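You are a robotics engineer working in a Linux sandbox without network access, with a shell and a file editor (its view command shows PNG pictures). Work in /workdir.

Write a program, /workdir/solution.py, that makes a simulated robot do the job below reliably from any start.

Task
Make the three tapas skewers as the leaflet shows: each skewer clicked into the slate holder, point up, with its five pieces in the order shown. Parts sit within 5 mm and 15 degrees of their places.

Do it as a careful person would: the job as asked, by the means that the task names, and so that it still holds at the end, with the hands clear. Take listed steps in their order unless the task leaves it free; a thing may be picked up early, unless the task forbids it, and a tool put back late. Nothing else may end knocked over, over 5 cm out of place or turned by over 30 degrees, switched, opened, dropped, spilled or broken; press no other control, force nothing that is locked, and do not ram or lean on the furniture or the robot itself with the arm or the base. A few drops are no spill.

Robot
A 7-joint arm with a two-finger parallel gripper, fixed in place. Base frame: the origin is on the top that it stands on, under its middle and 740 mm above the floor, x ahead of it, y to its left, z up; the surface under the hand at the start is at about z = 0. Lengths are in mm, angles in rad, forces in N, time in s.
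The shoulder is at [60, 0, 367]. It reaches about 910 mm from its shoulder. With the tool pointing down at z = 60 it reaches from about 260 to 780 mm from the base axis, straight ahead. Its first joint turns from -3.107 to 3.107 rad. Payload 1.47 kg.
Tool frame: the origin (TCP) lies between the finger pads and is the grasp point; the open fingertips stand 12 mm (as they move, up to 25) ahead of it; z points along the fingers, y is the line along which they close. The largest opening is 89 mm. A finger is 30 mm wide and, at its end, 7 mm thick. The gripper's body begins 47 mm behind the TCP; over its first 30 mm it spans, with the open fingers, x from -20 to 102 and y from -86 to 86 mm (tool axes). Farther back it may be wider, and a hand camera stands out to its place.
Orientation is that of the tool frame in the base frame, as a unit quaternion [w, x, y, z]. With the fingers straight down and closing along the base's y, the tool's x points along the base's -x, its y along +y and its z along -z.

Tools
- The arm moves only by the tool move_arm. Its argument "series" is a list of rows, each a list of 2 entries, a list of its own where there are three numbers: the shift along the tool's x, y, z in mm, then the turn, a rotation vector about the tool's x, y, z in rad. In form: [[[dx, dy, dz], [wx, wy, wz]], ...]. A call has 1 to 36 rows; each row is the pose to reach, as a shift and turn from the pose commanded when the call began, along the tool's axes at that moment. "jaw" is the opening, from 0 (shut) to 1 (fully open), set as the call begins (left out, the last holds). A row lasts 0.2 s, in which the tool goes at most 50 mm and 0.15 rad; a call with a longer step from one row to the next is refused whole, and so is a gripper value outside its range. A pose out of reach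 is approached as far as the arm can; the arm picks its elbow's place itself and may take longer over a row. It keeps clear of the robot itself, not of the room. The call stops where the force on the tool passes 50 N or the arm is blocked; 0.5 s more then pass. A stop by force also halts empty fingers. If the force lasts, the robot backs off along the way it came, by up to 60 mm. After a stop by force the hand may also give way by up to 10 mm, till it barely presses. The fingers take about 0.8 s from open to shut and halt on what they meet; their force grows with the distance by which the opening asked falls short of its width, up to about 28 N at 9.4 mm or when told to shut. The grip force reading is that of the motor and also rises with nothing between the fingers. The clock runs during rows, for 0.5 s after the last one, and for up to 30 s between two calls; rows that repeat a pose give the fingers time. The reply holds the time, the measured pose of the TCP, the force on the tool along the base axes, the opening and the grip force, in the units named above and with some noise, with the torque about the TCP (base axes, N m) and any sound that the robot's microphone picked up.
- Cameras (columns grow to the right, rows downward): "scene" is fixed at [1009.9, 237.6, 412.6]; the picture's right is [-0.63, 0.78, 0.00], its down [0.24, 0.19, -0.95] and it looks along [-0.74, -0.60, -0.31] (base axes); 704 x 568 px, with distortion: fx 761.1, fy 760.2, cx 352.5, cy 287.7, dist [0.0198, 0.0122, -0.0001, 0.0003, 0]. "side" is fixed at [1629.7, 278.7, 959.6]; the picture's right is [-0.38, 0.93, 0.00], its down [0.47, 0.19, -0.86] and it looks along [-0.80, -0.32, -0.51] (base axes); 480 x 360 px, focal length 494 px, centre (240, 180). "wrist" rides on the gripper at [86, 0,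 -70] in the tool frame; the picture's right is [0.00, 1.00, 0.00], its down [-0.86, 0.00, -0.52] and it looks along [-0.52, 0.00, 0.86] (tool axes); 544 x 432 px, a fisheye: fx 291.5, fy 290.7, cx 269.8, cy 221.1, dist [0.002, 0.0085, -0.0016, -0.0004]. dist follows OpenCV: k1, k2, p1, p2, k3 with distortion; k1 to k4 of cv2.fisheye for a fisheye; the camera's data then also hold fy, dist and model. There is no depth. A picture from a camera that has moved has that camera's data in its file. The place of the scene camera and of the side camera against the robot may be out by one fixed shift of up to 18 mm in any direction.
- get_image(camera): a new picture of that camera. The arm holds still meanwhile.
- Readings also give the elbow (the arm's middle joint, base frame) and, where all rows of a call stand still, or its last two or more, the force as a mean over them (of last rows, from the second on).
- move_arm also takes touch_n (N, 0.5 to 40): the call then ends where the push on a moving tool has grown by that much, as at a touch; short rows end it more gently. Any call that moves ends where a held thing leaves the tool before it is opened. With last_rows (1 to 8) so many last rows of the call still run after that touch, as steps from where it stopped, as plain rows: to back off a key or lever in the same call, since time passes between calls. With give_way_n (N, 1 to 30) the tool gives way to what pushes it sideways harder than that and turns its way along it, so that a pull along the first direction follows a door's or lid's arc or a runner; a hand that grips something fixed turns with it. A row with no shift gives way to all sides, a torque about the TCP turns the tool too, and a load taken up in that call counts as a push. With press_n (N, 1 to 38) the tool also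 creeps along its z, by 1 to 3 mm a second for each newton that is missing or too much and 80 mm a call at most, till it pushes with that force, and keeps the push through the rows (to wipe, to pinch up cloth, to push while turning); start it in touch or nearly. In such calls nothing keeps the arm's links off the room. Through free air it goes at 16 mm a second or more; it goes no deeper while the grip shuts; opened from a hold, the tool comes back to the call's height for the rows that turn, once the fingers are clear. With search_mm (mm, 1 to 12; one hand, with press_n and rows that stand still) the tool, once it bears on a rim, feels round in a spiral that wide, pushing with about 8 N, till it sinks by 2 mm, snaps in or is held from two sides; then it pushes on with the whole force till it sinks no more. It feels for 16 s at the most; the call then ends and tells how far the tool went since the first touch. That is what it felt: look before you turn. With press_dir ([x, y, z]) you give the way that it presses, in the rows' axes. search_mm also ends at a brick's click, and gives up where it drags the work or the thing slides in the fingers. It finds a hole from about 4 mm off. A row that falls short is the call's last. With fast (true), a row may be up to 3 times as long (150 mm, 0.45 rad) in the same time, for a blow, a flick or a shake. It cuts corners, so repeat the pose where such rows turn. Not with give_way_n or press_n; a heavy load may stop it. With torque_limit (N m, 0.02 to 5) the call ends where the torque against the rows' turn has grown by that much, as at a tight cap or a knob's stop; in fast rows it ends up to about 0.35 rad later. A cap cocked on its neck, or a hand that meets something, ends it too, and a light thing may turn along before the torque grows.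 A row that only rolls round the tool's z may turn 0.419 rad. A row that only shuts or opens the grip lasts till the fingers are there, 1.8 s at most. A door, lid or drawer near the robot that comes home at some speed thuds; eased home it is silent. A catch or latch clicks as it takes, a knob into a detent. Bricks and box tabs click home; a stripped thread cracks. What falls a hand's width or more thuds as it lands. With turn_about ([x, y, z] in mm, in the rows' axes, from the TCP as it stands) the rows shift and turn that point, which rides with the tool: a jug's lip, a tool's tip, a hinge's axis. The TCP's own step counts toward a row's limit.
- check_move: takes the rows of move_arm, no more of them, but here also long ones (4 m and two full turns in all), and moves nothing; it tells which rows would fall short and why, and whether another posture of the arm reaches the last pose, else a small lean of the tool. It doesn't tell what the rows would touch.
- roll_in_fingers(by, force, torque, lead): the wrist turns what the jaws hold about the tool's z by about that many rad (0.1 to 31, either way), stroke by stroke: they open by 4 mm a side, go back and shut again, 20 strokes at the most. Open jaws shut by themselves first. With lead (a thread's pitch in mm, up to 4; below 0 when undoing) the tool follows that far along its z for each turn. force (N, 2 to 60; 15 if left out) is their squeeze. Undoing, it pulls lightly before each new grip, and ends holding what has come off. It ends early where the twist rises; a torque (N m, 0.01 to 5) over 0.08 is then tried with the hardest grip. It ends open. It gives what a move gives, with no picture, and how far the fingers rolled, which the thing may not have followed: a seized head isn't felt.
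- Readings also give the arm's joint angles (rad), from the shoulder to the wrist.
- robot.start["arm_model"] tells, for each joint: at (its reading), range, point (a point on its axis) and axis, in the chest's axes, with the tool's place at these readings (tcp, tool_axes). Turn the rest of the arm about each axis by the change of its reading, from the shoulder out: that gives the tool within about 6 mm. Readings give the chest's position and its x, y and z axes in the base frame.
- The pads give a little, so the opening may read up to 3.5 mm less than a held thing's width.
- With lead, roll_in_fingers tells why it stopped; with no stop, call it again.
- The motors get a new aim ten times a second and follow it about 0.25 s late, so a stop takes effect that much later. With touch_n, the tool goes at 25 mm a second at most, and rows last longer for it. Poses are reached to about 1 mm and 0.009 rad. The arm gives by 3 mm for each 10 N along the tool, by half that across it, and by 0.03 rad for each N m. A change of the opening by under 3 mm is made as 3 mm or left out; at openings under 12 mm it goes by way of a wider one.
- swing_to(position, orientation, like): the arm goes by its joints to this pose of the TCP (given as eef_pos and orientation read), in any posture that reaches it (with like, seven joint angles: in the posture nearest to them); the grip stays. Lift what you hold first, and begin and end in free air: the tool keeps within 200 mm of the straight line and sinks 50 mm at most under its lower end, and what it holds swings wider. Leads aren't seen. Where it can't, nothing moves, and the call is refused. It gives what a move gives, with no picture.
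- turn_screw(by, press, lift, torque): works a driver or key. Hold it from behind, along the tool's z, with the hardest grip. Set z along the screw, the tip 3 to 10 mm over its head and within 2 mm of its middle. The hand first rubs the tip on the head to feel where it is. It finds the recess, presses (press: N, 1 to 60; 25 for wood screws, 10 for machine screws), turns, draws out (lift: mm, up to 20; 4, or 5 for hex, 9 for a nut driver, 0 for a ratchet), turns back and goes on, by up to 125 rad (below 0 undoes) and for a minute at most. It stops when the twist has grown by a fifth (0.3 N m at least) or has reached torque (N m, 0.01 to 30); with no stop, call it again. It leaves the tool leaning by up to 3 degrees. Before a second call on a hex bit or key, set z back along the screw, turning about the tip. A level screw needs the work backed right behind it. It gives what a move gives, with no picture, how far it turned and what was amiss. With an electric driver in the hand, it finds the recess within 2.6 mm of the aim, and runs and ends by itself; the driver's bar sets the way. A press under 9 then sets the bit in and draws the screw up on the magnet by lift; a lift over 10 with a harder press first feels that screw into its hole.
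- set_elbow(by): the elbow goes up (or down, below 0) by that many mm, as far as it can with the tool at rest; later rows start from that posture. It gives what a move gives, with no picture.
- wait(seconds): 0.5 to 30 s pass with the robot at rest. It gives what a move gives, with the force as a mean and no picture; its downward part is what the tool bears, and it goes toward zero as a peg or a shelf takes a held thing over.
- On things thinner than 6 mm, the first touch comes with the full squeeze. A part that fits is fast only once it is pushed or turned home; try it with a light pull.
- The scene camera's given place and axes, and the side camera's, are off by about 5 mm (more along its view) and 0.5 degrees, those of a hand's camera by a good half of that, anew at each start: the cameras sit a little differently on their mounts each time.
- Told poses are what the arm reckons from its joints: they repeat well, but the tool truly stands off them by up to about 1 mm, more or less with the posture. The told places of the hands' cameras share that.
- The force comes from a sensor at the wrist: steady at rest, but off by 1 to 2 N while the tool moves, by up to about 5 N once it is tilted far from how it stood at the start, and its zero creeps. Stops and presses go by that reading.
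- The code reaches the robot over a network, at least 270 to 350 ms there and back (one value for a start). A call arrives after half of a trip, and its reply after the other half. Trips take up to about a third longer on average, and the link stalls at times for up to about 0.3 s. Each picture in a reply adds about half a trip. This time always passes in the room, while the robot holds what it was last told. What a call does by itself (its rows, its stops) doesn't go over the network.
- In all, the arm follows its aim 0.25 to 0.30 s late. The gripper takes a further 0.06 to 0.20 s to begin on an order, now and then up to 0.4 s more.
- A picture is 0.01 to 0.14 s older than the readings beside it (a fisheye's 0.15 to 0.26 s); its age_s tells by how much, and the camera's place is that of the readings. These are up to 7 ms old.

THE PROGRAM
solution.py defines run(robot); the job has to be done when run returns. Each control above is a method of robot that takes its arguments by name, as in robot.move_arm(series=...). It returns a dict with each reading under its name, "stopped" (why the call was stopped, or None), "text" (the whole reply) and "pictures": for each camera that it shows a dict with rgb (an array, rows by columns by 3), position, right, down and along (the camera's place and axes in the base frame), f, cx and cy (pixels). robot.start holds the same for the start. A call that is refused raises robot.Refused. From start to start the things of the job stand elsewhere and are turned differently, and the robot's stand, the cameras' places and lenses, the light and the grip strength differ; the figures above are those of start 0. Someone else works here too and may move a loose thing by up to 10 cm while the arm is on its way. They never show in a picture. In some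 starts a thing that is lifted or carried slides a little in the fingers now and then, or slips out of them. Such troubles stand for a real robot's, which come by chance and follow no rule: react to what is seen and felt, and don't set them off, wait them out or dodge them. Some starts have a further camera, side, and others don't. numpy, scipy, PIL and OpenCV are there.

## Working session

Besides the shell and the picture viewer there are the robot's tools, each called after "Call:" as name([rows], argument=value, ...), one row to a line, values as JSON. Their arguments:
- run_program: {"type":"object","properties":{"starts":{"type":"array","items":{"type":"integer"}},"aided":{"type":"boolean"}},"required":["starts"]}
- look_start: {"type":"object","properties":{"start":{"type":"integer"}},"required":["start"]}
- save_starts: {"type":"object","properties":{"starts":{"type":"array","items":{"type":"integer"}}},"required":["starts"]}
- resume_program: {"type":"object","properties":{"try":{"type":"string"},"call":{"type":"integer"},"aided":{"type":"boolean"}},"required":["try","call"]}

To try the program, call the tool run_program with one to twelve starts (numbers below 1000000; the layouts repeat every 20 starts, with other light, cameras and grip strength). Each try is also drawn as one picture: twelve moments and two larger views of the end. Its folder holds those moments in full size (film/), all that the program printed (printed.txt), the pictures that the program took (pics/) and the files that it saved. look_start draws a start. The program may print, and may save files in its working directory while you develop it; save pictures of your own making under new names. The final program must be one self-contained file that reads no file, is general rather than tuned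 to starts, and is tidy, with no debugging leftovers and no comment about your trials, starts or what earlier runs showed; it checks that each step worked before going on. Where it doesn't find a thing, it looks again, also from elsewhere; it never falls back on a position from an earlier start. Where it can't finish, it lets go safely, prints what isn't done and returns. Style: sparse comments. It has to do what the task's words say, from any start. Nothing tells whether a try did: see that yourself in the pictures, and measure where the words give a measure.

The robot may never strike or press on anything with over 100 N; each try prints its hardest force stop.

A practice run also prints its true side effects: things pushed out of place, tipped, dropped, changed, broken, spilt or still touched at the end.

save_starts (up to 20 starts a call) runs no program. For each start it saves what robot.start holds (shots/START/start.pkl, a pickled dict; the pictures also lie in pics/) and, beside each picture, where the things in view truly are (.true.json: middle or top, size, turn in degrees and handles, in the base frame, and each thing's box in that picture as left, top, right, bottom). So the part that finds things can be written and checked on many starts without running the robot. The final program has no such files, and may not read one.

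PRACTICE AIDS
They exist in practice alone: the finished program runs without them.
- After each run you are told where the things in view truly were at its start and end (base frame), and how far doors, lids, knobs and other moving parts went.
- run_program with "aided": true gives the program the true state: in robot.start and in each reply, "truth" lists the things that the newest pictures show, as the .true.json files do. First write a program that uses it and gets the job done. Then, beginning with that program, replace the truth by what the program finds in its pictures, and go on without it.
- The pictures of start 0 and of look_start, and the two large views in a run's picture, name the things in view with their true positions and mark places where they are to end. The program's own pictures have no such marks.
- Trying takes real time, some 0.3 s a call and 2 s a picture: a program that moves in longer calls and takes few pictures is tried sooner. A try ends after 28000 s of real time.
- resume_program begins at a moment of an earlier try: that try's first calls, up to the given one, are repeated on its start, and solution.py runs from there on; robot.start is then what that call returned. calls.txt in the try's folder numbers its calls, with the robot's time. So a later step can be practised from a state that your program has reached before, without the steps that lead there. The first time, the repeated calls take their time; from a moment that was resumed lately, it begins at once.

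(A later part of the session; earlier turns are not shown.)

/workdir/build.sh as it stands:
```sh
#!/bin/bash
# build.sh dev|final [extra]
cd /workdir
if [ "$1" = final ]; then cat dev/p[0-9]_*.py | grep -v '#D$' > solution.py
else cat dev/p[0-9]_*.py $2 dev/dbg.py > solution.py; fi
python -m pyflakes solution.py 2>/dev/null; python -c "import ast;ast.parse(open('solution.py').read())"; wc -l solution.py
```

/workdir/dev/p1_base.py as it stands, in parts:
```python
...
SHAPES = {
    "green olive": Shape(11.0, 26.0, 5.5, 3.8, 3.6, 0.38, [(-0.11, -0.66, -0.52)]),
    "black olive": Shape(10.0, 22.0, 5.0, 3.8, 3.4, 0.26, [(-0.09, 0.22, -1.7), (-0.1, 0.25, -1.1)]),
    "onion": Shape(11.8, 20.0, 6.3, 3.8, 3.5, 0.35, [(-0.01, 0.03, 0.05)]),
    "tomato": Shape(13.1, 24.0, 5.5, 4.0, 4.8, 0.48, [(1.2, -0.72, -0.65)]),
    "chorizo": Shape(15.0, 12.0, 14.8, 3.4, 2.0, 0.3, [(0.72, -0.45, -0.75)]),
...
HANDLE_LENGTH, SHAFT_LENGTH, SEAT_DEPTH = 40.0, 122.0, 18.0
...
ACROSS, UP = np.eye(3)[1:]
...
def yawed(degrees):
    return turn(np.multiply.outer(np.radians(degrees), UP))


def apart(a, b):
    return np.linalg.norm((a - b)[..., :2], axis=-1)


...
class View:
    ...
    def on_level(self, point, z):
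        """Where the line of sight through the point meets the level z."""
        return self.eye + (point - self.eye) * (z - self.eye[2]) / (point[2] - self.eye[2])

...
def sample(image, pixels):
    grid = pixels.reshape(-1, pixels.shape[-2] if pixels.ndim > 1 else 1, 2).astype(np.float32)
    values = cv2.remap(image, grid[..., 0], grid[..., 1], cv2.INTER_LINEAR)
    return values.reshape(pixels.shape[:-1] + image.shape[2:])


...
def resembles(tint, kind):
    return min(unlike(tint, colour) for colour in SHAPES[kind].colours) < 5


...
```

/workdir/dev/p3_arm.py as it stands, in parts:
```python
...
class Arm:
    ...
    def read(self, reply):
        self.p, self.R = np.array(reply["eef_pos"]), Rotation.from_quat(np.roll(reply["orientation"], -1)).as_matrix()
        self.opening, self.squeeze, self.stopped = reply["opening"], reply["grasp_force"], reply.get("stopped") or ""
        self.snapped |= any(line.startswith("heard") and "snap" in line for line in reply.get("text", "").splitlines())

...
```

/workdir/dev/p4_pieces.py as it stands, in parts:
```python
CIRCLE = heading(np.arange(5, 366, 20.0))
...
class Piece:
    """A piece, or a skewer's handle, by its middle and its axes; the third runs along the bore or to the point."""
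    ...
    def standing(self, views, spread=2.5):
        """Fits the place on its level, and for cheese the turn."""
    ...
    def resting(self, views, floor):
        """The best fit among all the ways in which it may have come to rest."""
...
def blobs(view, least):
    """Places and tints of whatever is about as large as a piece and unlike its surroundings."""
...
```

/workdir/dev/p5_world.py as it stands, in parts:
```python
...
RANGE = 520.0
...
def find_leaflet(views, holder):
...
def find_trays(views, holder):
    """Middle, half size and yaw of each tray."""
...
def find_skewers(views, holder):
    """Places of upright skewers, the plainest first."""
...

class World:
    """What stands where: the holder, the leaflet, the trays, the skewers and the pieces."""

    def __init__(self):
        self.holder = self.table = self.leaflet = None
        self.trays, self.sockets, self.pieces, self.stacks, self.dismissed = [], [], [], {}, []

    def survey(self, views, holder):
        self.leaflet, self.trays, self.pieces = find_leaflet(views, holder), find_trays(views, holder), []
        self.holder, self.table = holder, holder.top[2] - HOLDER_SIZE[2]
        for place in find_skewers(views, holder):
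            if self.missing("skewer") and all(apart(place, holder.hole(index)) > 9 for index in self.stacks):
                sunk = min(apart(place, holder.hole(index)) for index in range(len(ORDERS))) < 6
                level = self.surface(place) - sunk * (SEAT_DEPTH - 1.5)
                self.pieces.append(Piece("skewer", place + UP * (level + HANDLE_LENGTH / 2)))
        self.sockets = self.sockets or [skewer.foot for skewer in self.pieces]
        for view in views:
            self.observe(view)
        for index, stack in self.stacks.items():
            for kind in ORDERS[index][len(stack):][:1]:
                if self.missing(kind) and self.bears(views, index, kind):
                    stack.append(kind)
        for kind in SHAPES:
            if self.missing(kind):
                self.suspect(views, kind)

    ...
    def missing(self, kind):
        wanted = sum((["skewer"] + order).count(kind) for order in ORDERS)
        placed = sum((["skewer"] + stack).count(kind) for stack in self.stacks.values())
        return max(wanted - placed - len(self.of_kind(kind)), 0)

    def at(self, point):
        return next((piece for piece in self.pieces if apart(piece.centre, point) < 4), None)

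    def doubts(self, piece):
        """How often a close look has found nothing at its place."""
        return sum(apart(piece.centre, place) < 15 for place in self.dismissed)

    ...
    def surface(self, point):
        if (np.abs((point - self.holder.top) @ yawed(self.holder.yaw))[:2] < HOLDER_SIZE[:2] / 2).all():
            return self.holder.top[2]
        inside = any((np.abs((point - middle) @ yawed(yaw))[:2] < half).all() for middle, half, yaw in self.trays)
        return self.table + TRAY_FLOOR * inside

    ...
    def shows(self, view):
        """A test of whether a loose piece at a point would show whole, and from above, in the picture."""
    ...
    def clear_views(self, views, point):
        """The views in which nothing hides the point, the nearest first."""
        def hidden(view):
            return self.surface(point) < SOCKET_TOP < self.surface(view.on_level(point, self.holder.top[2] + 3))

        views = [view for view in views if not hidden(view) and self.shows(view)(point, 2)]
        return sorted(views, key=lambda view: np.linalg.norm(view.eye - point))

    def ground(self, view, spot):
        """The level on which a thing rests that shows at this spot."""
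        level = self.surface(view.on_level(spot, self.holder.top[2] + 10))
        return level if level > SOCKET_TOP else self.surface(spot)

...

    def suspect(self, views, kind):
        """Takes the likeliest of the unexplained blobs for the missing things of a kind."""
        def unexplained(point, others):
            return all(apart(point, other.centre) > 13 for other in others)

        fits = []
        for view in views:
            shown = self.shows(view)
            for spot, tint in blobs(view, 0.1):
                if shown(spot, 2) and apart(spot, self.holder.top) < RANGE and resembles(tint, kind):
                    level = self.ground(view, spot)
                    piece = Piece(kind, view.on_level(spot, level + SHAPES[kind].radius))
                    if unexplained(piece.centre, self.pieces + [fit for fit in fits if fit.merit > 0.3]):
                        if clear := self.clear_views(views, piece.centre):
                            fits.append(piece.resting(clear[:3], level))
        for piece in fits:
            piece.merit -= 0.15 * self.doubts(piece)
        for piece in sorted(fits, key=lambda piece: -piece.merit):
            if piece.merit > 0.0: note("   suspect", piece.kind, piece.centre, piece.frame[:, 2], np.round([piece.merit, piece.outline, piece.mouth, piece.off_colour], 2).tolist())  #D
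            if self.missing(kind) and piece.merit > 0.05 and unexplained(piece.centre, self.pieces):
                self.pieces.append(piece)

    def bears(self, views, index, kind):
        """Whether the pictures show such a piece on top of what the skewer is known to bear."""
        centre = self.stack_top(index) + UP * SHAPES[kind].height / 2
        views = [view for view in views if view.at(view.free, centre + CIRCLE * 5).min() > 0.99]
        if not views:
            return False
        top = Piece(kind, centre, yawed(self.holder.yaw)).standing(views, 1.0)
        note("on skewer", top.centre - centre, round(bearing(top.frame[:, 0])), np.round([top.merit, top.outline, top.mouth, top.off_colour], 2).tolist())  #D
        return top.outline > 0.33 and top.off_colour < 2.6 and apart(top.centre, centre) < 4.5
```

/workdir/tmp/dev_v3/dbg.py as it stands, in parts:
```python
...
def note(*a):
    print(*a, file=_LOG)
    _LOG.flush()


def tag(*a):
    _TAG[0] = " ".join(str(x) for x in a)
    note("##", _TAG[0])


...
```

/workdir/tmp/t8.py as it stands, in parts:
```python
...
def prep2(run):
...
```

```bash
cd /workdir && for r in 021_start1 021_start2 021_start4 021_start5 021_start6 021_start8 019_start0; do echo $r; N=1 python tmp/t9.py $r 2>&1 | grep -v leaflet | awk '/skewer\?/{s=s" "$NF; next}{print} END{print s}'; done
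```

```text
021_start1
Traceback (most recent call last):
  File "/workdir/tmp/t9.py", line 4, in <module>
    w=World(); t0=time.time(); w.survey(S,h); print('first',round(time.time()-t0,1),len(w.pieces),{k:w.missing(k) for k in SHAPES if w.missing(k)})
                               ~~~~~~~~^^^^^
  File "/workdir/dev/p5_world.py", line 91, in survey
    for place in find_skewers(views, holder):
                 ~~~~~~~~~~~~^^^^^^^^^^^^^^^
  File "/workdir/dev/p5_world.py", line 72, in find_skewers
    for i in peaks(score(grid).astype(np.float32), 0.06, 12)[:6]:
                   ~~~~~^^^^^^
  File "/workdir/dev/p5_world.py", line 66, in score
    seen = sum(view.at(view.free, shafts).sum(axis=-1) for view in views)
  File "/workdir/dev/p5_world.py", line 66, in <genexpr>
    seen = sum(view.at(view.free, shafts).sum(axis=-1) for view in views)
               ~~~~~~~^^^^^^^^^^^^^^^^^^^
  File "/workdir/dev/p1_base.py", line 188, in at
    return sample(image, self.project(points))
  File "/workdir/dev/p1_base.py", line 193, in sample
    values = cv2.remap(image, grid[..., 0], grid[..., 1], cv2.INTER_LINEAR)
cv2.error: OpenCV(4.12.0) /io/opencv/modules/imgproc/src/imgwarp.cpp:1713: error: (-215:Assertion failed) dst.cols < SHRT_MAX && dst.rows < SHRT_MAX && src.cols < SHRT_MAX && src.rows < SHRT_MAX in function 'remap'


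021_start2
Traceback (most recent call last):
  File "/workdir/tmp/t9.py", line 4, in <module>
    w=World(); t0=time.time(); w.survey(S,h); print('first',round(time.time()-t0,1),len(w.pieces),{k:w.missing(k) for k in SHAPES if w.missing(k)})
                               ~~~~~~~~^^^^^
  File "/workdir/dev/p5_world.py", line 91, in survey
    for place in find_skewers(views, holder):
                 ~~~~~~~~~~~~^^^^^^^^^^^^^^^
  File "/workdir/dev/p5_world.py", line 72, in find_skewers
    for i in peaks(score(grid).astype(np.float32), 0.06, 12)[:6]:
                   ~~~~~^^^^^^
  File "/workdir/dev/p5_world.py", line 66, in score
    seen = sum(view.at(view.free, shafts).sum(axis=-1) for view in views)
  File "/workdir/dev/p5_world.py", line 66, in <genexpr>
    seen = sum(view.at(view.free, shafts).sum(axis=-1) for view in views)
               ~~~~~~~^^^^^^^^^^^^^^^^^^^
  File "/workdir/dev/p1_base.py", line 188, in at
    return sample(image, self.project(points))
  File "/workdir/dev/p1_base.py", line 193, in sample
    values = cv2.remap(image, grid[..., 0], grid[..., 1], cv2.INTER_LINEAR)
cv2.error: OpenCV(4.12.0) /io/opencv/modules/imgproc/src/imgwarp.cpp:1713: error: (-215:Assertion failed) dst.cols < SHRT_MAX && dst.rows < SHRT_MAX && src.cols < SHRT_MAX && src.rows < SHRT_MAX in function 'remap'


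021_start4
Traceback (most recent call last):
  File "/workdir/tmp/t9.py", line 4, in <module>
    w=World(); t0=time.time(); w.survey(S,h); print('first',round(time.time()-t0,1),len(w.pieces),{k:w.missing(k) for k in SHAPES if w.missing(k)})
                               ~~~~~~~~^^^^^
  File "/workdir/dev/p5_world.py", line 91, in survey
    for place in find_skewers(views, holder):
                 ~~~~~~~~~~~~^^^^^^^^^^^^^^^
  File "/workdir/dev/p5_world.py", line 72, in find_skewers
    for i in peaks(score(grid).astype(np.float32), 0.06, 12)[:6]:
                   ~~~~~^^^^^^
  File "/workdir/dev/p5_world.py", line 66, in score
    seen = sum(view.at(view.free, shafts).sum(axis=-1) for view in views)
  File "/workdir/dev/p5_world.py", line 66, in <genexpr>
    seen = sum(view.at(view.free, shafts).sum(axis=-1) for view in views)
               ~~~~~~~^^^^^^^^^^^^^^^^^^^
  File "/workdir/dev/p1_base.py", line 188, in at
    return sample(image, self.project(points))
  File "/workdir/dev/p1_base.py", line 193, in sample
    values = cv2.remap(image, grid[..., 0], grid[..., 1], cv2.INTER_LINEAR)
cv2.error: OpenCV(4.12.0) /io/opencv/modules/imgproc/src/imgwarp.cpp:1713: error: (-215:Assertion failed) dst.cols < SHRT_MAX && dst.rows < SHRT_MAX && src.cols < SHRT_MAX && src.rows < SHRT_MAX in function 'remap'


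021_start5
Traceback (most recent call last):
  File "/workdir/tmp/t9.py", line 4, in <module>
    w=World(); t0=time.time(); w.survey(S,h); print('first',round(time.time()-t0,1),len(w.pieces),{k:w.missing(k) for k in SHAPES if w.missing(k)})
                               ~~~~~~~~^^^^^
  File "/workdir/dev/p5_world.py", line 91, in survey
    for place in find_skewers(views, holder):
                 ~~~~~~~~~~~~^^^^^^^^^^^^^^^
  File "/workdir/dev/p5_world.py", line 72, in find_skewers
    for i in peaks(score(grid).astype(np.float32), 0.06, 12)[:6]:
                   ~~~~~^^^^^^
  File "/workdir/dev/p5_world.py", line 66, in score
    seen = sum(view.at(view.free, shafts).sum(axis=-1) for view in views)
  File "/workdir/dev/p5_world.py", line 66, in <genexpr>
    seen = sum(view.at(view.free, shafts).sum(axis=-1) for view in views)
               ~~~~~~~^^^^^^^^^^^^^^^^^^^
  File "/workdir/dev/p1_base.py", line 188, in at
    return sample(image, self.project(points))
  File "/workdir/dev/p1_base.py", line 193, in sample
    values = cv2.remap(image, grid[..., 0], grid[..., 1], cv2.INTER_LINEAR)
cv2.error: OpenCV(4.12.0) /io/opencv/modules/imgproc/src/imgwarp.cpp:1713: error: (-215:Assertion failed) dst.cols < SHRT_MAX && dst.rows < SHRT_MAX && src.cols < SHRT_MAX && src.rows < SHRT_MAX in function 'remap'


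021_start6
Traceback (most recent call last):
  File "/workdir/tmp/t9.py", line 4, in <module>
    w=World(); t0=time.time(); w.survey(S,h); print('first',round(time.time()-t0,1),len(w.pieces),{k:w.missing(k) for k in SHAPES if w.missing(k)})
                               ~~~~~~~~^^^^^
  File "/workdir/dev/p5_world.py", line 91, in survey
    for place in find_skewers(views, holder):
                 ~~~~~~~~~~~~^^^^^^^^^^^^^^^
  File "/workdir/dev/p5_world.py", line 72, in find_skewers
    for i in peaks(score(grid).astype(np.float32), 0.06, 12)[:6]:
                   ~~~~~^^^^^^
  File "/workdir/dev/p5_world.py", line 66, in score
    seen = sum(view.at(view.free, shafts).sum(axis=-1) for view in views)
  File "/workdir/dev/p5_world.py", line 66, in <genexpr>
    seen = sum(view.at(view.free, shafts).sum(axis=-1) for view in views)
               ~~~~~~~^^^^^^^^^^^^^^^^^^^
  File "/workdir/dev/p1_base.py", line 188, in at
    return sample(image, self.project(points))
  File "/workdir/dev/p1_base.py", line 193, in sample
    values = cv2.remap(image, grid[..., 0], grid[..., 1], cv2.INTER_LINEAR)
cv2.error: OpenCV(4.12.0) /io/opencv/modules/imgproc/src/imgwarp.cpp:1713: error: (-215:Assertion failed) dst.cols < SHRT_MAX && dst.rows < SHRT_MAX && src.cols < SHRT_MAX && src.rows < SHRT_MAX in function 'remap'


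021_start8
Traceback (most recent call last):
  File "/workdir/tmp/t9.py", line 4, in <module>
    w=World(); t0=time.time(); w.survey(S,h); print('first',round(time.time()-t0,1),len(w.pieces),{k:w.missing(k) for k in SHAPES if w.missing(k)})
                               ~~~~~~~~^^^^^
  File "/workdir/dev/p5_world.py", line 91, in survey
    for place in find_skewers(views, holder):
                 ~~~~~~~~~~~~^^^^^^^^^^^^^^^
  File "/workdir/dev/p5_world.py", line 72, in find_skewers
    for i in peaks(score(grid).astype(np.float32), 0.06, 12)[:6]:
                   ~~~~~^^^^^^
  File "/workdir/dev/p5_world.py", line 66, in score
    seen = sum(view.at(view.free, shafts).sum(axis=-1) for view in views)
  File "/workdir/dev/p5_world.py", line 66, in <genexpr>
    seen = sum(view.at(view.free, shafts).sum(axis=-1) for view in views)
               ~~~~~~~^^^^^^^^^^^^^^^^^^^
  File "/workdir/dev/p1_base.py", line 188, in at
    return sample(image, self.project(points))
  File "/workdir/dev/p1_base.py", line 193, in sample
    values = cv2.remap(image, grid[..., 0], grid[..., 1], cv2.INTER_LINEAR)
cv2.error: OpenCV(4.12.0) /io/opencv/modules/imgproc/src/imgwarp.cpp:1713: error: (-215:Assertion failed) dst.cols < SHRT_MAX && dst.rows < SHRT_MAX && src.cols < SHRT_MAX && src.rows < SHRT_MAX in function 'remap'


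019_start0
Traceback (most recent call last):
  File "/workdir/tmp/t9.py", line 4, in <module>
    w=World(); t0=time.time(); w.survey(S,h); print('first',round(time.time()-t0,1),len(w.pieces),{k:w.missing(k) for k in SHAPES if w.missing(k)})
                               ~~~~~~~~^^^^^
  File "/workdir/dev/p5_world.py", line 91, in survey
    for place in find_skewers(views, holder):
                 ~~~~~~~~~~~~^^^^^^^^^^^^^^^
  File "/workdir/dev/p5_world.py", line 72, in find_skewers
    for i in peaks(score(grid).astype(np.float32), 0.06, 12)[:6]:
                   ~~~~~^^^^^^
  File "/workdir/dev/p5_world.py", line 66, in score
    seen = sum(view.at(view.free, shafts).sum(axis=-1) for view in views)
  File "/workdir/dev/p5_world.py", line 66, in <genexpr>
    seen = sum(view.at(view.free, shafts).sum(axis=-1) for view in views)
               ~~~~~~~^^^^^^^^^^^^^^^^^^^
  File "/workdir/dev/p1_base.py", line 188, in at
    return sample(image, self.project(points))
  File "/workdir/dev/p1_base.py", line 193, in sample
    values = cv2.remap(image, grid[..., 0], grid[..., 1], cv2.INTER_LINEAR)
cv2.error: OpenCV(4.12.0) /io/opencv/modules/imgproc/src/imgwarp.cpp:1713: error: (-215:Assertion failed) dst.cols < SHRT_MAX && dst.rows < SHRT_MAX && src.cols < SHRT_MAX && src.rows < SHRT_MAX in function 'remap'
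```

```bash
cd /workdir && for r in 020_start3 020_start9; do echo $r; N=1 python tmp/t9.py $r again 2>&1 | grep -v leaflet | awk '/skewer\?/{s=s" "$NF; next}{print} END{print s}'; done
```

```text
020_start3
Traceback (most recent call last):
  File "/workdir/tmp/t9.py", line 4, in <module>
    w=World(); t0=time.time(); w.survey(S,h); print('first',round(time.time()-t0,1),len(w.pieces),{k:w.missing(k) for k in SHAPES if w.missing(k)})
                               ~~~~~~~~^^^^^
  File "/workdir/dev/p5_world.py", line 91, in survey
    for place in find_skewers(views, holder):
                 ~~~~~~~~~~~~^^^^^^^^^^^^^^^
  File "/workdir/dev/p5_world.py", line 72, in find_skewers
    for i in peaks(score(grid).astype(np.float32), 0.06, 12)[:6]:
                   ~~~~~^^^^^^
  File "/workdir/dev/p5_world.py", line 66, in score
    seen = sum(view.at(view.free, shafts).sum(axis=-1) for view in views)
  File "/workdir/dev/p5_world.py", line 66, in <genexpr>
    seen = sum(view.at(view.free, shafts).sum(axis=-1) for view in views)
               ~~~~~~~^^^^^^^^^^^^^^^^^^^
  File "/workdir/dev/p1_base.py", line 188, in at
    return sample(image, self.project(points))
  File "/workdir/dev/p1_base.py", line 193, in sample
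    values = cv2.remap(image, grid[..., 0], grid[..., 1], cv2.INTER_LINEAR)
cv2.error: OpenCV(4.12.0) /io/opencv/modules/imgproc/src/imgwarp.cpp:1713: error: (-215:Assertion failed) dst.cols < SHRT_MAX && dst.rows < SHRT_MAX && src.cols < SHRT_MAX && src.rows < SHRT_MAX in function 'remap'


020_start9
Traceback (most recent call last):
  File "/workdir/tmp/t9.py", line 4, in <module>
    w=World(); t0=time.time(); w.survey(S,h); print('first',round(time.time()-t0,1),len(w.pieces),{k:w.missing(k) for k in SHAPES if w.missing(k)})
                               ~~~~~~~~^^^^^
  File "/workdir/dev/p5_world.py", line 91, in survey
    for place in find_skewers(views, holder):
                 ~~~~~~~~~~~~^^^^^^^^^^^^^^^
  File "/workdir/dev/p5_world.py", line 72, in find_skewers
    for i in peaks(score(grid).astype(np.float32), 0.06, 12)[:6]:
                   ~~~~~^^^^^^
  File "/workdir/dev/p5_world.py", line 66, in score
    seen = sum(view.at(view.free, shafts).sum(axis=-1) for view in views)
  File "/workdir/dev/p5_world.py", line 66, in <genexpr>
    seen = sum(view.at(view.free, shafts).sum(axis=-1) for view in views)
               ~~~~~~~^^^^^^^^^^^^^^^^^^^
  File "/workdir/dev/p1_base.py", line 188, in at
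    return sample(image, self.project(points))
  File "/workdir/dev/p1_base.py", line 193, in sample
    values = cv2.remap(image, grid[..., 0], grid[..., 1], cv2.INTER_LINEAR)
cv2.error: OpenCV(4.12.0) /io/opencv/modules/imgproc/src/imgwarp.cpp:1713: error: (-215:Assertion failed) dst.cols < SHRT_MAX && dst.rows < SHRT_MAX && src.cols < SHRT_MAX && src.rows < SHRT_MAX in function 'remap'
```

```bash
cd /workdir && sed -i 's/grid = pixels.reshape(-1, pixels.shape\[-2\] if pixels.ndim > 1 else 1, 2)/grid = pixels.reshape(len(pixels) if pixels.ndim > 1 else 1, -1, 2)/' dev/p1_base.py && for r in 021_start1 021_start2 021_start4 021_start5 021_start6 021_start8 019_start0; do echo $r; N=1 python tmp/t9.py $r 2>&1 | grep -v leaflet | awk '/skewer\?/{s=s" "$NF; next}{print} END{print s}' | tail -3; done; for r in 020_start3 020_start9; do echo $r; N=1 python tmp/t9.py $r again 2>&1 | grep -v leaflet | awk '/skewer\?/{s=s" "$NF; next}{print} END{print s}' | tail -30; done
```

```text
021_start1
first 8.8 18 {}
 0.1 0.09 0.09 0.08 0.15 0.13 0.13 0.12 0.13 0.1 0.41 0.37 0.28 0.07 0.06
021_start2
first 9.0 18 {}
 0.1 0.11 0.09 0.09 0.1 0.08 0.16 0.13 0.11 0.1 0.09 0.09 0.37 0.33 0.24 0.13 0.07
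021_start4
first 9.7 18 {}
 0.08 0.08 0.08 0.15 0.12 0.13 0.1 0.1 0.09 0.37 0.33 0.28 0.12 0.07
021_start5
first 10.0 18 {}
 0.08 0.08 0.07 0.15 0.13 0.09 0.08 0.09 0.07 0.36 0.33 0.25 0.08
021_start6
first 8.9 18 {}
 0.09 0.07 0.08 0.07 0.15 0.16 0.1 0.09 0.08 0.08 0.34 0.3 0.23 0.07
021_start8
first 8.7 18 {}
 0.12 0.09 0.07 0.07 0.15 0.16 0.12 0.12 0.11 0.09 0.39 0.34 0.24 0.08
019_start0
first 8.8 18 {}
 0.08 0.09 0.08 0.08 0.2 0.15 0.11 0.11 0.1 0.1 0.4 0.35 0.27 0.13 0.07
020_start3
   suspect onion [ 290.56 -274.08   11.99] [ 0.1  -0.91  0.39] [0.08, 0.09, 0.23, 0.82]
   suspect onion [ 194.98 -397.49    6.67] [ 0.81 -0.1  -0.58] [0.08, 0.13, 0.22, 1.09]
   suspect onion [ 455.65 -374.66   14.96] [0.87 0.17 0.46] [0.07, 0.14, 0.21, 1.15]
   suspect onion [ 194.8  -257.21    8.06] [ 0.91  0.13 -0.39] [0.07, 0.11, 0.19, 0.93]
   suspect onion [ 455.05 -345.38   12.02] [0.9  0.08 0.43] [0.06, 0.15, 0.21, 1.36]
   suspect onion [ 194.94 -211.87    6.8 ] [-0.69 -0.17  0.7 ] [0.06, 0.13, 0.21, 1.14]
   suspect onion [ 454.6  -361.     12.72] [0.89 0.13 0.44] [0.06, 0.15, 0.2, 1.29]
   suspect onion [ 562.77 -124.92   14.18] [-0.89 -0.21  0.4 ] [0.06, 0.07, 0.17, 0.58]
   suspect onion [ 405.12 -286.14   43.27] [-0.41 -0.76  0.51] [0.06, 0.07, 0.23, 0.76]
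   suspect onion [ 756.22 -485.85   12.35] [0.01 0.81 0.59] [0.06, 0.07, 0.15, 0.52]
   suspect onion [ 197.07 -290.73   10.  ] [-0.67  0.02  0.74] [0.05, 0.15, 0.25, 1.52]
   suspect onion [ 228.65 -383.06   42.67] [0.06 0.96 0.28] [0.05, 0.12, 0.19, 1.15]
   suspect onion [ 253.1  -296.34   40.74] [-0.88  0.31 -0.35] [0.04, 0.23, 0.3, 2.38]
   suspect onion [ 357.76 -382.8    42.38] [-0.09  0.97  0.23] [0.03, 0.11, 0.16, 1.11]
   suspect onion [ 218.   -234.67   10.7 ] [0.25 0.67 0.7 ] [0.02, 0.08, 0.19, 1.11]
   suspect onion [ 194.81 -368.75    2.62] [-0.83  0.09  0.55] [0.01, 0.15, 0.22, 1.8]
   suspect onion [ 342.13 -382.4    43.68] [-0.    0.96  0.27] [0.01, 0.08, 0.18, 1.1]
131.4 18
skewer [ 600.12 -434.35   24.47] [0. 0. 1.] 0.0 | green olive 84.8 0
skewer [ 680.37 -434.35   24.47] [0. 0. 1.] 0.0 | green olive 120.2 0
skewer [ 324.62 -299.76   52.47] [0. 0. 1.] 0.0 | chorizo slice 27.3 0
tomato [ 395.7  -388.51   12.47] [0. 0. 1.] 0.71 | cherry tomato 1.5 132
tomato [ 426.21 -217.69   12.47] [0. 0. 1.] 0.66 | cherry tomato 1.6 48
cheese [ 145.29 -394.67   12.47] [0. 0. 1.] 0.68 | cheese cube 0.6 180
green olive [ -39.41 -248.31   17.47] [0. 0. 1.] 0.64 | green olive 3.1 90
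onion [   2.15 -474.45   14.47] [0. 0. 1.] 0.59 | pearl onion 1.6 52
black olive [ 497.81 -426.32   14.34] [0.14 0.96 0.23] 0.5 | black olive 1.9 90
onion [ 570.18 -161.43   13.43] [ 0.05  0.99 -0.1 ] 0.29 | black olive 126.5 0
MISSED pearl onion [221.0, -216.0, 11.0] 90
 0.1 0.08 0.08 0.07 0.16 0.23 0.14 0.1 0.11 0.12 0.4 0.34 0.25 0.14 0.07 0.08 0.15 0.12 0.11 0.13 0.08 0.09 0.36 0.24 0.11
020_start9
   suspect onion [ 216.21 -389.28   12.4 ] [-0.07  0.97  0.23] [0.07, 0.1, 0.21, 0.92]
   suspect onion [ 216.08 -389.34   11.92] [-0.04  0.97  0.22] [0.06, 0.1, 0.21, 0.92]
   suspect onion [ 222.08 -382.42   44.23] [-0.04  0.97  0.24] [0.06, 0.1, 0.2, 0.89]
   suspect onion [ 303.29 -367.12   12.09] [-0.47  0.13  0.87] [0.05, 0.15, 0.1, 1.12]
   suspect onion [ 269.4  -388.59   14.13] [-0.05  0.96  0.27] [0.05, 0.09, 0.17, 0.87]
   suspect onion [  84.5  -387.7    14.43] [0.01 0.96 0.28] [0.05, 0.09, 0.2, 0.99]
   suspect onion [ 268.55 -388.79   13.61] [-0.01  0.96  0.28] [0.04, 0.09, 0.17, 0.86]
   suspect onion [  87.74 -387.78   13.05] [0.08 0.96 0.26] [0.04, 0.09, 0.2, 1.0]
   suspect onion [  44.29 -315.59    6.19] [-0.81  0.01  0.58] [0.04, 0.14, 0.22, 1.51]
   suspect onion [  98.89 -383.12   43.01] [0.09 0.96 0.27] [0.04, 0.1, 0.19, 1.04]
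   suspect onion [ 103.37 -241.36    9.42] [-0.27  0.65  0.71] [0.04, 0.09, 0.19, 0.99]
   suspect onion [ 260.84 -389.02   11.39] [-0.07  0.96  0.27] [0.04, 0.09, 0.17, 0.9]
   suspect onion [ 103.92 -295.74   41.62] [ 0.74 -0.34  0.58] [0.03, 0.23, 0.28, 2.47]
   suspect onion [ 251.34 -389.23   12.21] [-0.02  0.96  0.27] [0.02, 0.08, 0.15, 0.95]
   suspect onion [ 251.9  -388.92   13.48] [-0.03 -0.97 -0.25] [0.02, 0.08, 0.15, 0.95]
   suspect tomato [ 177.7  -486.1    15.32] [-0.26  0.96  0.07] [0.83, 0.73, 0.51, 0.61]
   suspect gherkin [ 184.68 -127.87   13.25] [0.97 0.23 0.  ] [0.34, 0.48, 0.08, 1.4]
   suspect gherkin [  21.47 -474.46   12.47] [0. 0. 1.] [0.19, 0.32, 0.21, 1.76]
119.0 18
skewer [ 450.16 -437.04   24.47] [0. 0. 1.] 0.0 | green olive 84.5 0
skewer [ 530.41 -437.04   24.47] [0. 0. 1.] 0.0 | green olive 88.0 0
skewer [ 174.66 -300.47   52.47] [0. 0. 1.] 0.0 | cherry tomato 59.5 90
onion [ 440.54 -189.78   14.47] [0. 0. 1.] 0.72 | pearl onion 0.8 180
tomato [ 160.11 -256.55   12.47] [0. 0. 1.] 0.7 | cherry tomato 2.6 90
chorizo [ 146.72 -359.32   38.47] [0. 0. 1.] 0.64 | chorizo slice 1.9 180
green olive [-176.24 -246.1    17.47] [0. 0. 1.] 0.59 | green olive 2.7 90
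onion [  94.55 -225.12    9.69] [-0.13  0.69  0.72] 0.29 | pearl onion 2.3 90
tomato [ 177.7  -486.1    15.32] [-0.26  0.96  0.07] 0.83 | cherry tomato 2.5 12
gherkin [ 184.68 -127.87   13.25] [0.97 0.23 0.  ] 0.34 | gherkin chunk 2.5 90
 0.09 0.09 0.08 0.15 0.13 0.11 0.12 0.12 0.09 0.37 0.33 0.24 0.13 0.06 0.08 0.15 0.13 0.11 0.1 0.12 0.09 0.32 0.25 0.13 0.11 0.11 0.07
```

```bash
cd /workdir && cat > tmp/t10.py <<'EOF'
exec(open('tmp/t8.py').read().rsplit("\nif __name__",1)[0])
for run,tg in [('021_start1','survey'),('021_start6','survey'),('019_start0','survey'),('020_start3','survey'),('020_start3','again'),('020_start9','again')]:
    V,h=prep2(run); S=[v for v in V if v.tag.startswith(tg)][:7]
    w=World(); w.leaflet=find_leaflet(S,h); w.holder=h; w.table=h.top[2]-32; w.trays=find_trays(S,h)
    print(run,tg)
    for place in find_skewers(S,h):
        p=Piece('skewer',place+UP*(w.surface(place)+20))
        c=w.clear_views(S,p.centre)[:3]
        f=p.standing(c,1.0) if c else p
        print('  ',((place-h.top)@yawed(h.yaw))[:2].round(),len(c),np.round([f.merit,f.outline,f.off_colour,apart(f.centre,p.centre)],2))
EOF
python tmp/t10.py
```

```text
021_start1 survey
   [ 195. -105.] 3 [0.33 0.51 1.52 0.5 ]
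   [ 274. -105.] 3 [0.32 0.51 1.63 0.52]
   [ 354. -105.] 3 [0.27 0.48 1.79 0.61]
   [-1. 30.] 3 [-0.03  0.55  4.81  1.36]
   [ 104. -211.] 0 [0. 0. 0. 0.]
021_start6 survey
   [ 274. -105.] 3 [0.3  0.5  1.73 0.33]
   [ 354. -105.] 3 [0.24 0.47 1.89 0.8 ]
   [ 189. -102.] 3 [0.29 0.5  1.75 5.21]
   [-2. 31.] 3 [-0.04  0.53  4.74  1.23]
019_start0 survey
   [ 274. -105.] 3 [0.33 0.5  1.46 0.34]
   [ 354. -105.] 3 [0.15 0.41 2.17 0.96]
   [ 190. -103.] 3 [0.34 0.52 1.44 4.11]
   [-2. 30.] 3 [-0.03  0.54  4.76  0.77]
   [222. -78.] 3 [-1.09  0.05  9.45  0.81]
020_start3 survey
   [ 275. -105.] 3 [0.31 0.5  1.56 0.54]
   [ 355. -104.] 3 [0.24 0.47 1.89 0.45]
   [ 193. -103.] 3 [0.3  0.51 1.73 2.67]
   [-1. 30.] 3 [-0.02  0.55  4.75  0.82]
   [162. -94.] 3 [-1.1   0.07  9.7   5.25]
020_start3 again
   [ 275. -105.] 3 [0.21 0.46 2.07 0.52]
   [ 355. -105.] 2 [0.23 0.45 1.82 0.33]
   [-1. 30.] 3 [-0.01  0.55  4.71  0.66]
020_start9 again
   [ 275. -107.] 3 [0.33 0.52 1.63 0.54]
   [ 355. -107.] 3 [0.27 0.49 1.83 0.42]
   [-1. 29.] 3 [-0.01  0.55  4.65  0.57]
```

```bash
cd /workdir && python - <<'EOF'
def sub(f,a,b,n=1):
    s=open(f).read(); assert s.count(a)>=1,(f,a); open(f,'w').write(s.replace(a,b,n))
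f='dev/p5_world.py'
sub(f,'''class World:
''','''def showing(views, point):
    """The views in which the hand does not cover the point, the nearest first."""
    views = [view for view in views if view.at(view.free, point + CIRCLE * 5).min() > 0.99]
    return sorted(views, key=lambda view: np.linalg.norm(view.eye - point))


class World:
''')
sub(f,'''                level = self.surface(place) - sunk * (SEAT_DEPTH - 1.5)
                self.pieces.append(Piece("skewer", place + UP * (level + HANDLE_LENGTH / 2)))
''','''                centre = place + UP * (self.surface(place) - sunk * (SEAT_DEPTH - 1.5) + HANDLE_LENGTH / 2)
                if near := showing(views, centre):
                    handle = Piece("skewer", centre).standing(near[:3], 2.0)
                    note("handle", handle.centre, np.round([handle.outline, handle.off_colour], 2).tolist())  #D
                    if handle.outline > 0.3 and handle.off_colour < 3.3 and not self.at(handle.centre):
                        self.pieces.append(handle)
''')
sub(f,'''        views = [view for view in views if not hidden(view) and self.shows(view)(point, 2)]
        return sorted(views, key=lambda view: np.linalg.norm(view.eye - point))
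''','''        return [view for view in showing(views, point) if not hidden(view) and self.shows(view)(point, 2)]
''')
sub(f,'''        views = [view for view in views if view.at(view.free, centre + CIRCLE * 5).min() > 0.99]
        if not views:
            return False
        top = Piece(kind, centre, yawed(self.holder.yaw)).standing(views, 1.0)
''','''        if not (near := showing(views, centre)):
            return False
        top = Piece(kind, centre, yawed(self.holder.yaw)).standing(near[:3], 1.0)
''')
s=open(f).read()
a=s.index('    def suspect('); b=s.index('    def bears(')
s=s[:a]+'''    def suspect(self, views, kind):
        """Takes the likeliest of the unexplained blobs for the missing things of a kind."""
        def unexplained(piece, others):
            return all(apart(piece.centre, other.centre) > 13 for other in others)

        def likeliest(pieces):
            return sorted(pieces, key=lambda piece: 0.15 * self.doubts(piece) - piece.merit)

        hints, fits = [], []
        for view in views:
            shown = self.shows(view)
            for spot, tint in blobs(view, 0.1):
                if shown(spot, 2) and apart(spot, self.holder.top) < RANGE and resembles(tint, kind):
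                    hint = Piece(kind, view.on_level(spot, self.ground(view, spot) + SHAPES[kind].radius))
                    if unexplained(hint, self.pieces):
                        hints.append(hint if kind == "skewer" else hint.standing([view]))
        for hint in likeliest(hints):
            if len(fits) < 12 and unexplained(hint, fits) and (clear := self.clear_views(views, hint.centre)):
                fits.append(hint.resting(clear[:3], hint.centre[2] - hint.shape.radius))
        for piece in likeliest(fits):
            if piece.merit > 0.0: note("   suspect", piece.kind, piece.centre, piece.frame[:, 2], np.round([piece.merit, piece.outline, piece.mouth, piece.off_colour], 2).tolist())  #D
            if self.missing(kind) and piece.merit > 0.05 and unexplained(piece, self.pieces):
                self.pieces.append(piece)

'''+s[b:]
open(f,'w').write(s)
EOF
for r in 020_start3 020_start9; do echo $r; N=1 python tmp/t9.py $r again 2>&1 | grep -v "leaflet\|skewer?" | tail -42 | cut -c1-150; cp tmp/a.png tmp/a_$r.png; done
```

```text
020_start3
handle [ 519.84 -434.46   24.47] [0.51, 1.71]
first 8.4 18 {}
handle [ 600.45 -434.37   24.47] [0.48, 1.72]
handle [ 680.41 -434.24   24.47] [0.46, 1.82]
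handle [ 325.19 -299.9    52.47] [0.55, 4.72]
   suspect black olive [ 497.67 -426.55   12.82] [0.06 0.97 0.23] [0.5, 0.47, 0.37, 0.89]
   suspect black olive [115.35 -80.77   9.05] [-0.21  0.97  0.07] [0.36, 0.33, 0.46, 1.04]
   suspect black olive [ 254.49 -295.6    42.78] [ 0.77 -0.55  0.34] [0.22, 0.26, 0.28, 1.14]
   suspect black olive [ 254.25 -295.62   43.68] [ 0.82 -0.48  0.33] [0.22, 0.25, 0.28, 1.12]
   suspect black olive [ 250.29 -331.89   37.3 ] [0.72 0.35 0.59] [0.18, 0.16, 0.41, 1.0]
   suspect black olive [ 390.62 -333.26   32.45] [0.56 0.6  0.58] [0.16, 0.16, 0.38, 1.09]
   suspect black olive [ 397.06 -333.17   42.59] [-0.59  0.54  0.61] [0.15, 0.16, 0.35, 1.11]
   suspect black olive [ 262.1  -324.23   40.26] [-0.23 -0.27  0.93] [0.14, 0.13, 0.36, 0.96]
   suspect black olive [ 254.07 -327.4    42.77] [ 0.53 -0.05  0.85] [0.13, 0.13, 0.33, 0.97]
   suspect black olive [ 396.52 -296.59   43.47] [0. 0. 1.] [0.05, 0.27, 0.18, 2.35]
   suspect onion [ 570.32 -161.62   13.84] [ 0.04  0.99 -0.11] [0.29, 0.2, 0.4, 0.34]
   suspect onion [ 542.42 -161.87   13.57] [ 0.01  1.   -0.09] [0.29, 0.2, 0.4, 0.42]
   suspect onion [ 516.95 -161.18   11.67] [-0.02 -0.99  0.15] [0.25, 0.15, 0.42, 0.36]
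   suspect onion [ 221.89 -214.38   11.12] [-0.15  0.67  0.72] [0.25, 0.24, 0.2, 0.52]
   suspect onion [ 448.49 -214.36   11.35] [ 0.84  0.32 -0.44] [0.23, 0.15, 0.38, 0.43]
   suspect onion [ 743.3  -290.18   13.12] [-0.98 -0.09  0.2 ] [0.22, 0.14, 0.32, 0.27]
   suspect onion [ 744.11 -245.65   11.53] [-0.98 -0.09  0.19] [0.22, 0.14, 0.32, 0.26]
   suspect onion [ 454.23 -292.88    5.81] [ 0.77 -0.09  0.64] [0.18, 0.16, 0.23, 0.55]
   suspect onion [ 454.53 -460.52    4.95] [0.8  0.19 0.57] [0.15, 0.16, 0.23, 0.67]
   suspect onion [ 455.02 -266.     10.36] [ 0.64 -0.04  0.77] [0.15, 0.12, 0.25, 0.49]
   suspect onion [ 455.07 -399.68   10.28] [0.91 0.23 0.34] [0.11, 0.13, 0.24, 0.93]
   suspect onion [ 193.88 -461.73   11.44] [-0.84  0.27  0.48] [0.1, 0.12, 0.23, 0.85]
   suspect skewer [ 561.93 -252.96   11.42] [-0.06  1.    0.02] [0.82, 0.58, 1.14, 1.3]
   suspect skewer [ 556.02 -148.19    9.67] [ 0.06 -1.    0.01] [0.09, 0.13, 1.18, 3.83]
   suspect skewer [ 325.79 -312.8    32.19] [ 0.03 -1.   -0.04] [0.02, 0.57, 0.01, 4.55]
33.7 18
skewer [ 600.45 -434.37   24.47] [0. 0. 1.] 0.28 | green olive 84.9 0
skewer [ 680.41 -434.24   24.47] [0. 0. 1.] 0.24 | green olive 120.2 0
tomato [ 395.7  -388.51   12.47] [0. 0. 1.] 0.71 | cherry tomato 1.5 132
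tomato [ 426.21 -217.69   12.47] [0. 0. 1.] 0.66 | cherry tomato 1.6 48
cheese [ 145.29 -394.67   12.47] [0. 0. 1.] 0.68 | cheese cube 0.6 180
green olive [ -39.41 -248.31   17.47] [0. 0. 1.] 0.64 | green olive 3.1 90
onion [   2.15 -474.45   14.47] [0. 0. 1.] 0.59 | pearl onion 1.6 52
black olive [ 497.67 -426.55   12.82] [0.06 0.97 0.23] 0.5 | black olive 2.0 90
onion [ 570.32 -161.62   13.84] [ 0.04  0.99 -0.11] 0.29 | black olive 126.2 0
skewer [ 561.93 -252.96   11.42] [-0.06  1.    0.02] 0.82 | black olive 47.6 0
MISSED pearl onion [221.0, -216.0, 11.0] 90
020_start9
handle [ 370.11 -434.84   24.47] [0.52, 1.65]
handle [ 450.09 -434.79   24.47] [0.52, 1.65]
handle [ 530.21 -434.92   24.47] [0.5, 1.86]
first 8.8 18 {}
handle [ 450.65 -437.2    24.47] [0.52, 1.62]
handle [ 530.83 -437.04   24.47] [0.49, 1.83]
handle [ 175.08 -300.06   52.47] [0.55, 4.7]
   suspect onion [  94.71 -225.17    9.84] [-0.02  0.71  0.71] [0.29, 0.28, 0.22, 0.56]
   suspect onion [  95.45 -225.43   11.41] [-0.14  0.69  0.71] [0.29, 0.28, 0.23, 0.62]
   suspect onion [ 355.64 -163.46   11.59] [-0.07  0.99 -0.1 ] [0.25, 0.16, 0.41, 0.45]
   suspect onion [ 593.3  -323.8    14.44] [ 0.99 -0.01 -0.16] [0.23, 0.17, 0.34, 0.5]
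   suspect onion [ 593.82 -267.4    13.15] [-0.98 -0.07  0.2 ] [0.23, 0.16, 0.35, 0.47]
   suspect onion [ 593.94 -417.05   13.78] [-0.98  0.15  0.13] [0.22, 0.16, 0.34, 0.45]
   suspect onion [ 106.93 -104.85   10.25] [-0.04  0.49  0.87] [0.22, 0.18, 0.37, 0.75]
   suspect onion [ 304.42 -292.06   12.62] [ 0.64 -0.07  0.76] [0.19, 0.16, 0.25, 0.51]
   suspect onion [ 305.16 -256.44   10.87] [ 0.64 -0.17  0.75] [0.16, 0.12, 0.27, 0.46]
   suspect onion [ 304.89 -203.94   10.84] [ 0.66 -0.17  0.73] [0.15, 0.12, 0.26, 0.47]
   suspect onion [ 305.42 -422.57   11.68] [0.87 0.12 0.48] [0.14, 0.13, 0.25, 0.63]
   suspect onion [ 103.74 -241.65   11.3 ] [-0.19  0.68  0.71] [0.04, 0.09, 0.19, 0.99]
   suspect tomato [ 178.13 -486.28   14.79] [-0.21  0.98  0.06] [0.83, 0.73, 0.51, 0.61]
   suspect gherkin [  18.86 -468.56    8.47] [0. 0. 1.] [0.73, 0.64, 0.48, 0.6]
   suspect gherkin [ 184.72 -127.84   13.28] [0.97 0.25 0.  ] [0.34, 0.48, 0.08, 1.4]
   suspect gherkin [ 441.28 -188.16    8.47] [0. 0. 1.] [0.18, 0.49, 0.32, 3.46]
   suspect skewer [ 412.52 -296.61   10.54] [ 0.99 -0.11  0.  ] [0.86, 0.56, 1.39, 1.49]
34.7 18
skewer [ 450.65 -437.2    24.47] [0. 0. 1.] 0.33 | green olive 84.7 0
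skewer [ 530.83 -437.04   24.47] [0. 0. 1.] 0.27 | green olive 88.1 0
onion [ 440.54 -189.78   14.47] [0. 0. 1.] 0.72 | pearl onion 0.8 180
tomato [ 160.11 -256.55   12.47] [0. 0. 1.] 0.7 | cherry tomato 2.6 90
chorizo [ 146.72 -359.32   38.47] [0. 0. 1.] 0.64 | chorizo slice 1.9 180
green olive [-176.24 -246.1    17.47] [0. 0. 1.] 0.59 | green olive 2.7 90
onion [  94.71 -225.17    9.84] [-0.02  0.71  0.71] 0.29 | pearl onion 2.2 90
tomato [ 178.13 -486.28   14.79] [-0.21  0.98  0.06] 0.83 | cherry tomato 1.9 12
gherkin [ 184.72 -127.84   13.28] [0.97 0.25 0.  ] 0.34 | gherkin chunk 2.5 90
skewer [ 412.52 -296.61   10.54] [ 0.99 -0.11  0.  ] 0.86 | black olive 36.1 0
```

```bash
cd /workdir && sed -i 's/key=lambda piece: 0.15 \* self.doubts(piece) - piece.merit)/key=lambda piece: 0.15 * self.doubts(piece) + 0.12 * piece.off_colour - piece.outline)/' dev/p5_world.py && ./build.sh dev
```

```text
1448 solution.py
```

Call:
run_program(starts=[6,5], aided=true)

```text
start 6: the program ran to its end; ended at 584 s after 296 calls; force stops 0; side effects: none; picture: runs/024_start6/film.png
truly, at the start (base frame, mm): slate skewer holder middle [275.0, -280.0, 16.0], turned 180.0 degrees; gherkin chunk middle [103.0, -293.0, 12.0], turned 37.0 degrees; pearl onion middle [471.0, -172.0, 14.0], turned 180.0 degrees; cherry tomato middle [218.0, -411.0, 12.0], turned -103.0 degrees; black olive middle [473.0, -235.0, 15.0], turned 180.0 degrees; green olive middle [334.0, -412.0, 13.0], turned -138.0 degrees; chorizo slice middle [77.0, -245.0, 10.0], turned 180.0 degrees; cheese cube middle [71.0, -180.0, 12.0], turned 180.0 degrees; green olive middle [545.0, -300.0, 17.0], turned -163.0 degrees; cheese cube middle [3.0, -180.0, 12.0], turned -163.0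 degrees; cherry tomato middle [10.0, -380.0, 16.0], turned -163.0 degrees; chorizo slice middle [9.0, -245.0, 10.0], turned -163.0 degrees; pearl onion middle [539.0, -172.0, 14.0], turned -163.0 degrees; gherkin chunk middle [11.0, -315.0, 12.0], turned -163.0 degrees; green olive middle [609.0, -300.0, 17.0], turned -146.0 degrees; black olive middle [547.0, -235.0, 15.0], turned -163.0 degrees
truly, at the end (base frame, mm): slate skewer holder middle [275.0, -280.0, 16.0], turned 180.0 degrees; gherkin chunk middle [344.0, -281.0, 62.0], turned 86.0 degrees; pearl onion middle [345.0, -281.0, 80.0], turned -180.0 degrees; cherry tomato middle [275.0, -280.0, 136.0], turned 8.0 degrees; black olive middle [345.0, -280.0, 125.0], turned 180.0 degrees; green olive middle [345.0, -280.0, 149.0], turned 93.0 degrees; chorizo slice middle [274.0, -281.0, 60.0], turned -114.0 degrees; cheese cube middle [274.0, -280.0, 74.0], turned -180.0 degrees; green olive middle [275.0, -279.0, 95.0], turned -158.0 degrees; cheese cube middle [275.0, -281.0, 116.0], turned 180.0 degrees; cherry tomato middle [345.0, -281.0, 102.0], turned -157.0 degrees; chorizo slice middle [205.0, -281.0, 60.0], turned -94.0 degrees; pearl onion middle [205.0, -280.0, 76.0], turned -158.0 degrees; gherkin chunk middle [205.0, -280.0, 94.0], turned -112.0 degrees; green olive middle [204.0, -280.0, 115.0], turned -136.0 degrees; black olive middle [204.0, -280.0, 139.0], turned -157.0 degrees

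start 5: the program ran to its end; ended at 631 s after 317 calls; force stops 0; side effects: none; picture: runs/024_start5/film.png
truly, at the start (base frame, mm): slate skewer holder middle [275.0, -280.0, 16.0], turned -180.0 degrees; gherkin chunk middle [266.0, -409.0, 8.0], turned -128.0 degrees; pearl onion middle [471.0, -172.0, 14.0], turned -180.0 degrees; cherry tomato middle [162.0, -387.0, 12.0], turned -18.0 degrees; black olive middle [473.0, -235.0, 15.0], turned -180.0 degrees; green olive middle [332.0, -408.0, 13.0], turned 161.0 degrees; chorizo slice middle [77.0, -245.0, 10.0], turned 180.0 degrees; cheese cube middle [71.0, -180.0, 12.0], turned 180.0 degrees; green olive middle [545.0, -300.0, 17.0], turned -163.0 degrees; cheese cube middle [3.0, -180.0, 12.0], turned -163.0 degrees; cherry tomato middle [10.0, -380.0, 16.0], turned -163.0 degrees; chorizo slice middle [9.0, -245.0, 10.0], turned -163.0 degrees; pearl onion middle [539.0, -172.0, 14.0], turned -163.0 degrees; gherkin chunk middle [11.0, -315.0, 12.0], turned -163.0 degrees; green olive middle [609.0, -300.0, 17.0], turned -146.0 degrees; black olive middle [547.0, -235.0, 15.0], turned -163.0 degrees
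truly, at the end (base frame, mm): slate skewer holder middle [275.0, -280.0, 16.0], turned -180.0 degrees; gherkin chunk middle [204.0, -280.0, 94.0], turned 113.0 degrees; pearl onion middle [344.0, -280.0, 80.0], turned -180.0 degrees; cherry tomato middle [275.0, -279.0, 136.0], turned 67.0 degrees; black olive middle [345.0, -280.0, 125.0], turned 180.0 degrees; green olive middle [345.0, -279.0, 149.0], turned 23.0 degrees; chorizo slice middle [276.0, -280.0, 60.0], turned -118.0 degrees; cheese cube middle [275.0, -279.0, 74.0], turned 179.0 degrees; green olive middle [275.0, -279.0, 95.0], turned -158.0 degrees; cheese cube middle [274.0, -280.0, 116.0], turned 179.0 degrees; cherry tomato middle [344.0, -280.0, 102.0], turned -157.0 degrees; chorizo slice middle [205.0, -279.0, 60.0], turned -94.0 degrees; pearl onion middle [206.0, -281.0, 76.0], turned -136.0 degrees; gherkin chunk middle [346.0, -280.0, 62.0], turned -81.0 degrees; green olive middle [204.0, -279.0, 115.0], turned -137.0 degrees; black olive middle [205.0, -281.0, 139.0], turned -158.0 degrees
Mishap: the onion is gone from its place
```

```bash
cd /workdir; for r in 024_start6 024_start5; do echo "== $r"; grep -n "MISHAP\|examine\|rearrange\|aside\|swinging\|REFUSED\|   fit\|^world\|^rim" runs/$r/log.txt | cut -c1-170; done; cat tmp/grips.py | head -30
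```

```text
== 024_start6
46:world 18 [('skewer', [550.0, -385.0, 25.0]), ('skewer', [630.0, -385.0, 25.0]), ('skewer', [470.0, -385.0, 25.0]), ('green olive', [545.0, -300.0, 18.0]), ('green oliv
63:rim [-0.4 -0.2 -0.1]
95:rim [ 0.4  0.4 -0.1]
127:rim [-0.2 -0.4  0.4]
== 024_start5
52:world 18 [('skewer', [470.0, -385.0, 25.0]), ('skewer', [550.0, -385.0, 25.0]), ('skewer', [630.0, -385.0, 25.0]), ('green olive', [545.0, -300.0, 18.0]), ('green oliv
69:rim [ 0.2 -0.6 -0.2]
99:rim [ 0.1  0.3 -0.6]
131:rim [ 0.3 -0.2 -0. ]
275:MISHAP the onion is gone from its place
311:world 10 [('green olive', [545.0, -300.0, 18.0]), ('green olive', [332.0, -408.0, 14.0]), ('onion', [491.0, -202.0, 15.0]), ('green olive', [609.0, -300.0, 18.0]), ('
import re,sys,glob,collections
R=collections.defaultdict(list)
for run in sys.argv[1:]:
    L=open(f'runs/{run}/log.txt').read().split('\n'); i=0
    while i<len(L):
        if L[i].startswith('## between'):
            kind=L[i][11:]; seq=[]; j=i+1
            while j<len(L) and not L[j].startswith('## between') and not L[j].startswith('## check') and not L[j].startswith('## look'):
                m=re.match(r"\d+ move_ (\d+) (\{.*?\})? ?t .* o ([\d.]+) ([\d.]+) q \[[^]]*\] (.*)",L[j])
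                if m:
                    o,f=float(m[3]),float(m[4]); 
                    if 'jaw' in (m[2] or ''):
                        if f>0.15 or o<float({'tomato':27,'chorizo':31,'onion':25,'gherkin':25,'cheese':21,'green olive':23,'black olive':21}[kind]): seq.append(f"{o}/{f}{'!' if 'left' in m[5] else ''}")
                    elif int(m[1])>3: seq.append(f"[{o}/{f}{'!' if 'left' in m[5] else ''}]")
                j+=1
            R[kind].append((run[-2:],seq[:-1]))
        i+=1
for k,v in R.items():
    print(k)
    for r,s in v: print('  ',r,' '.join(s))
```

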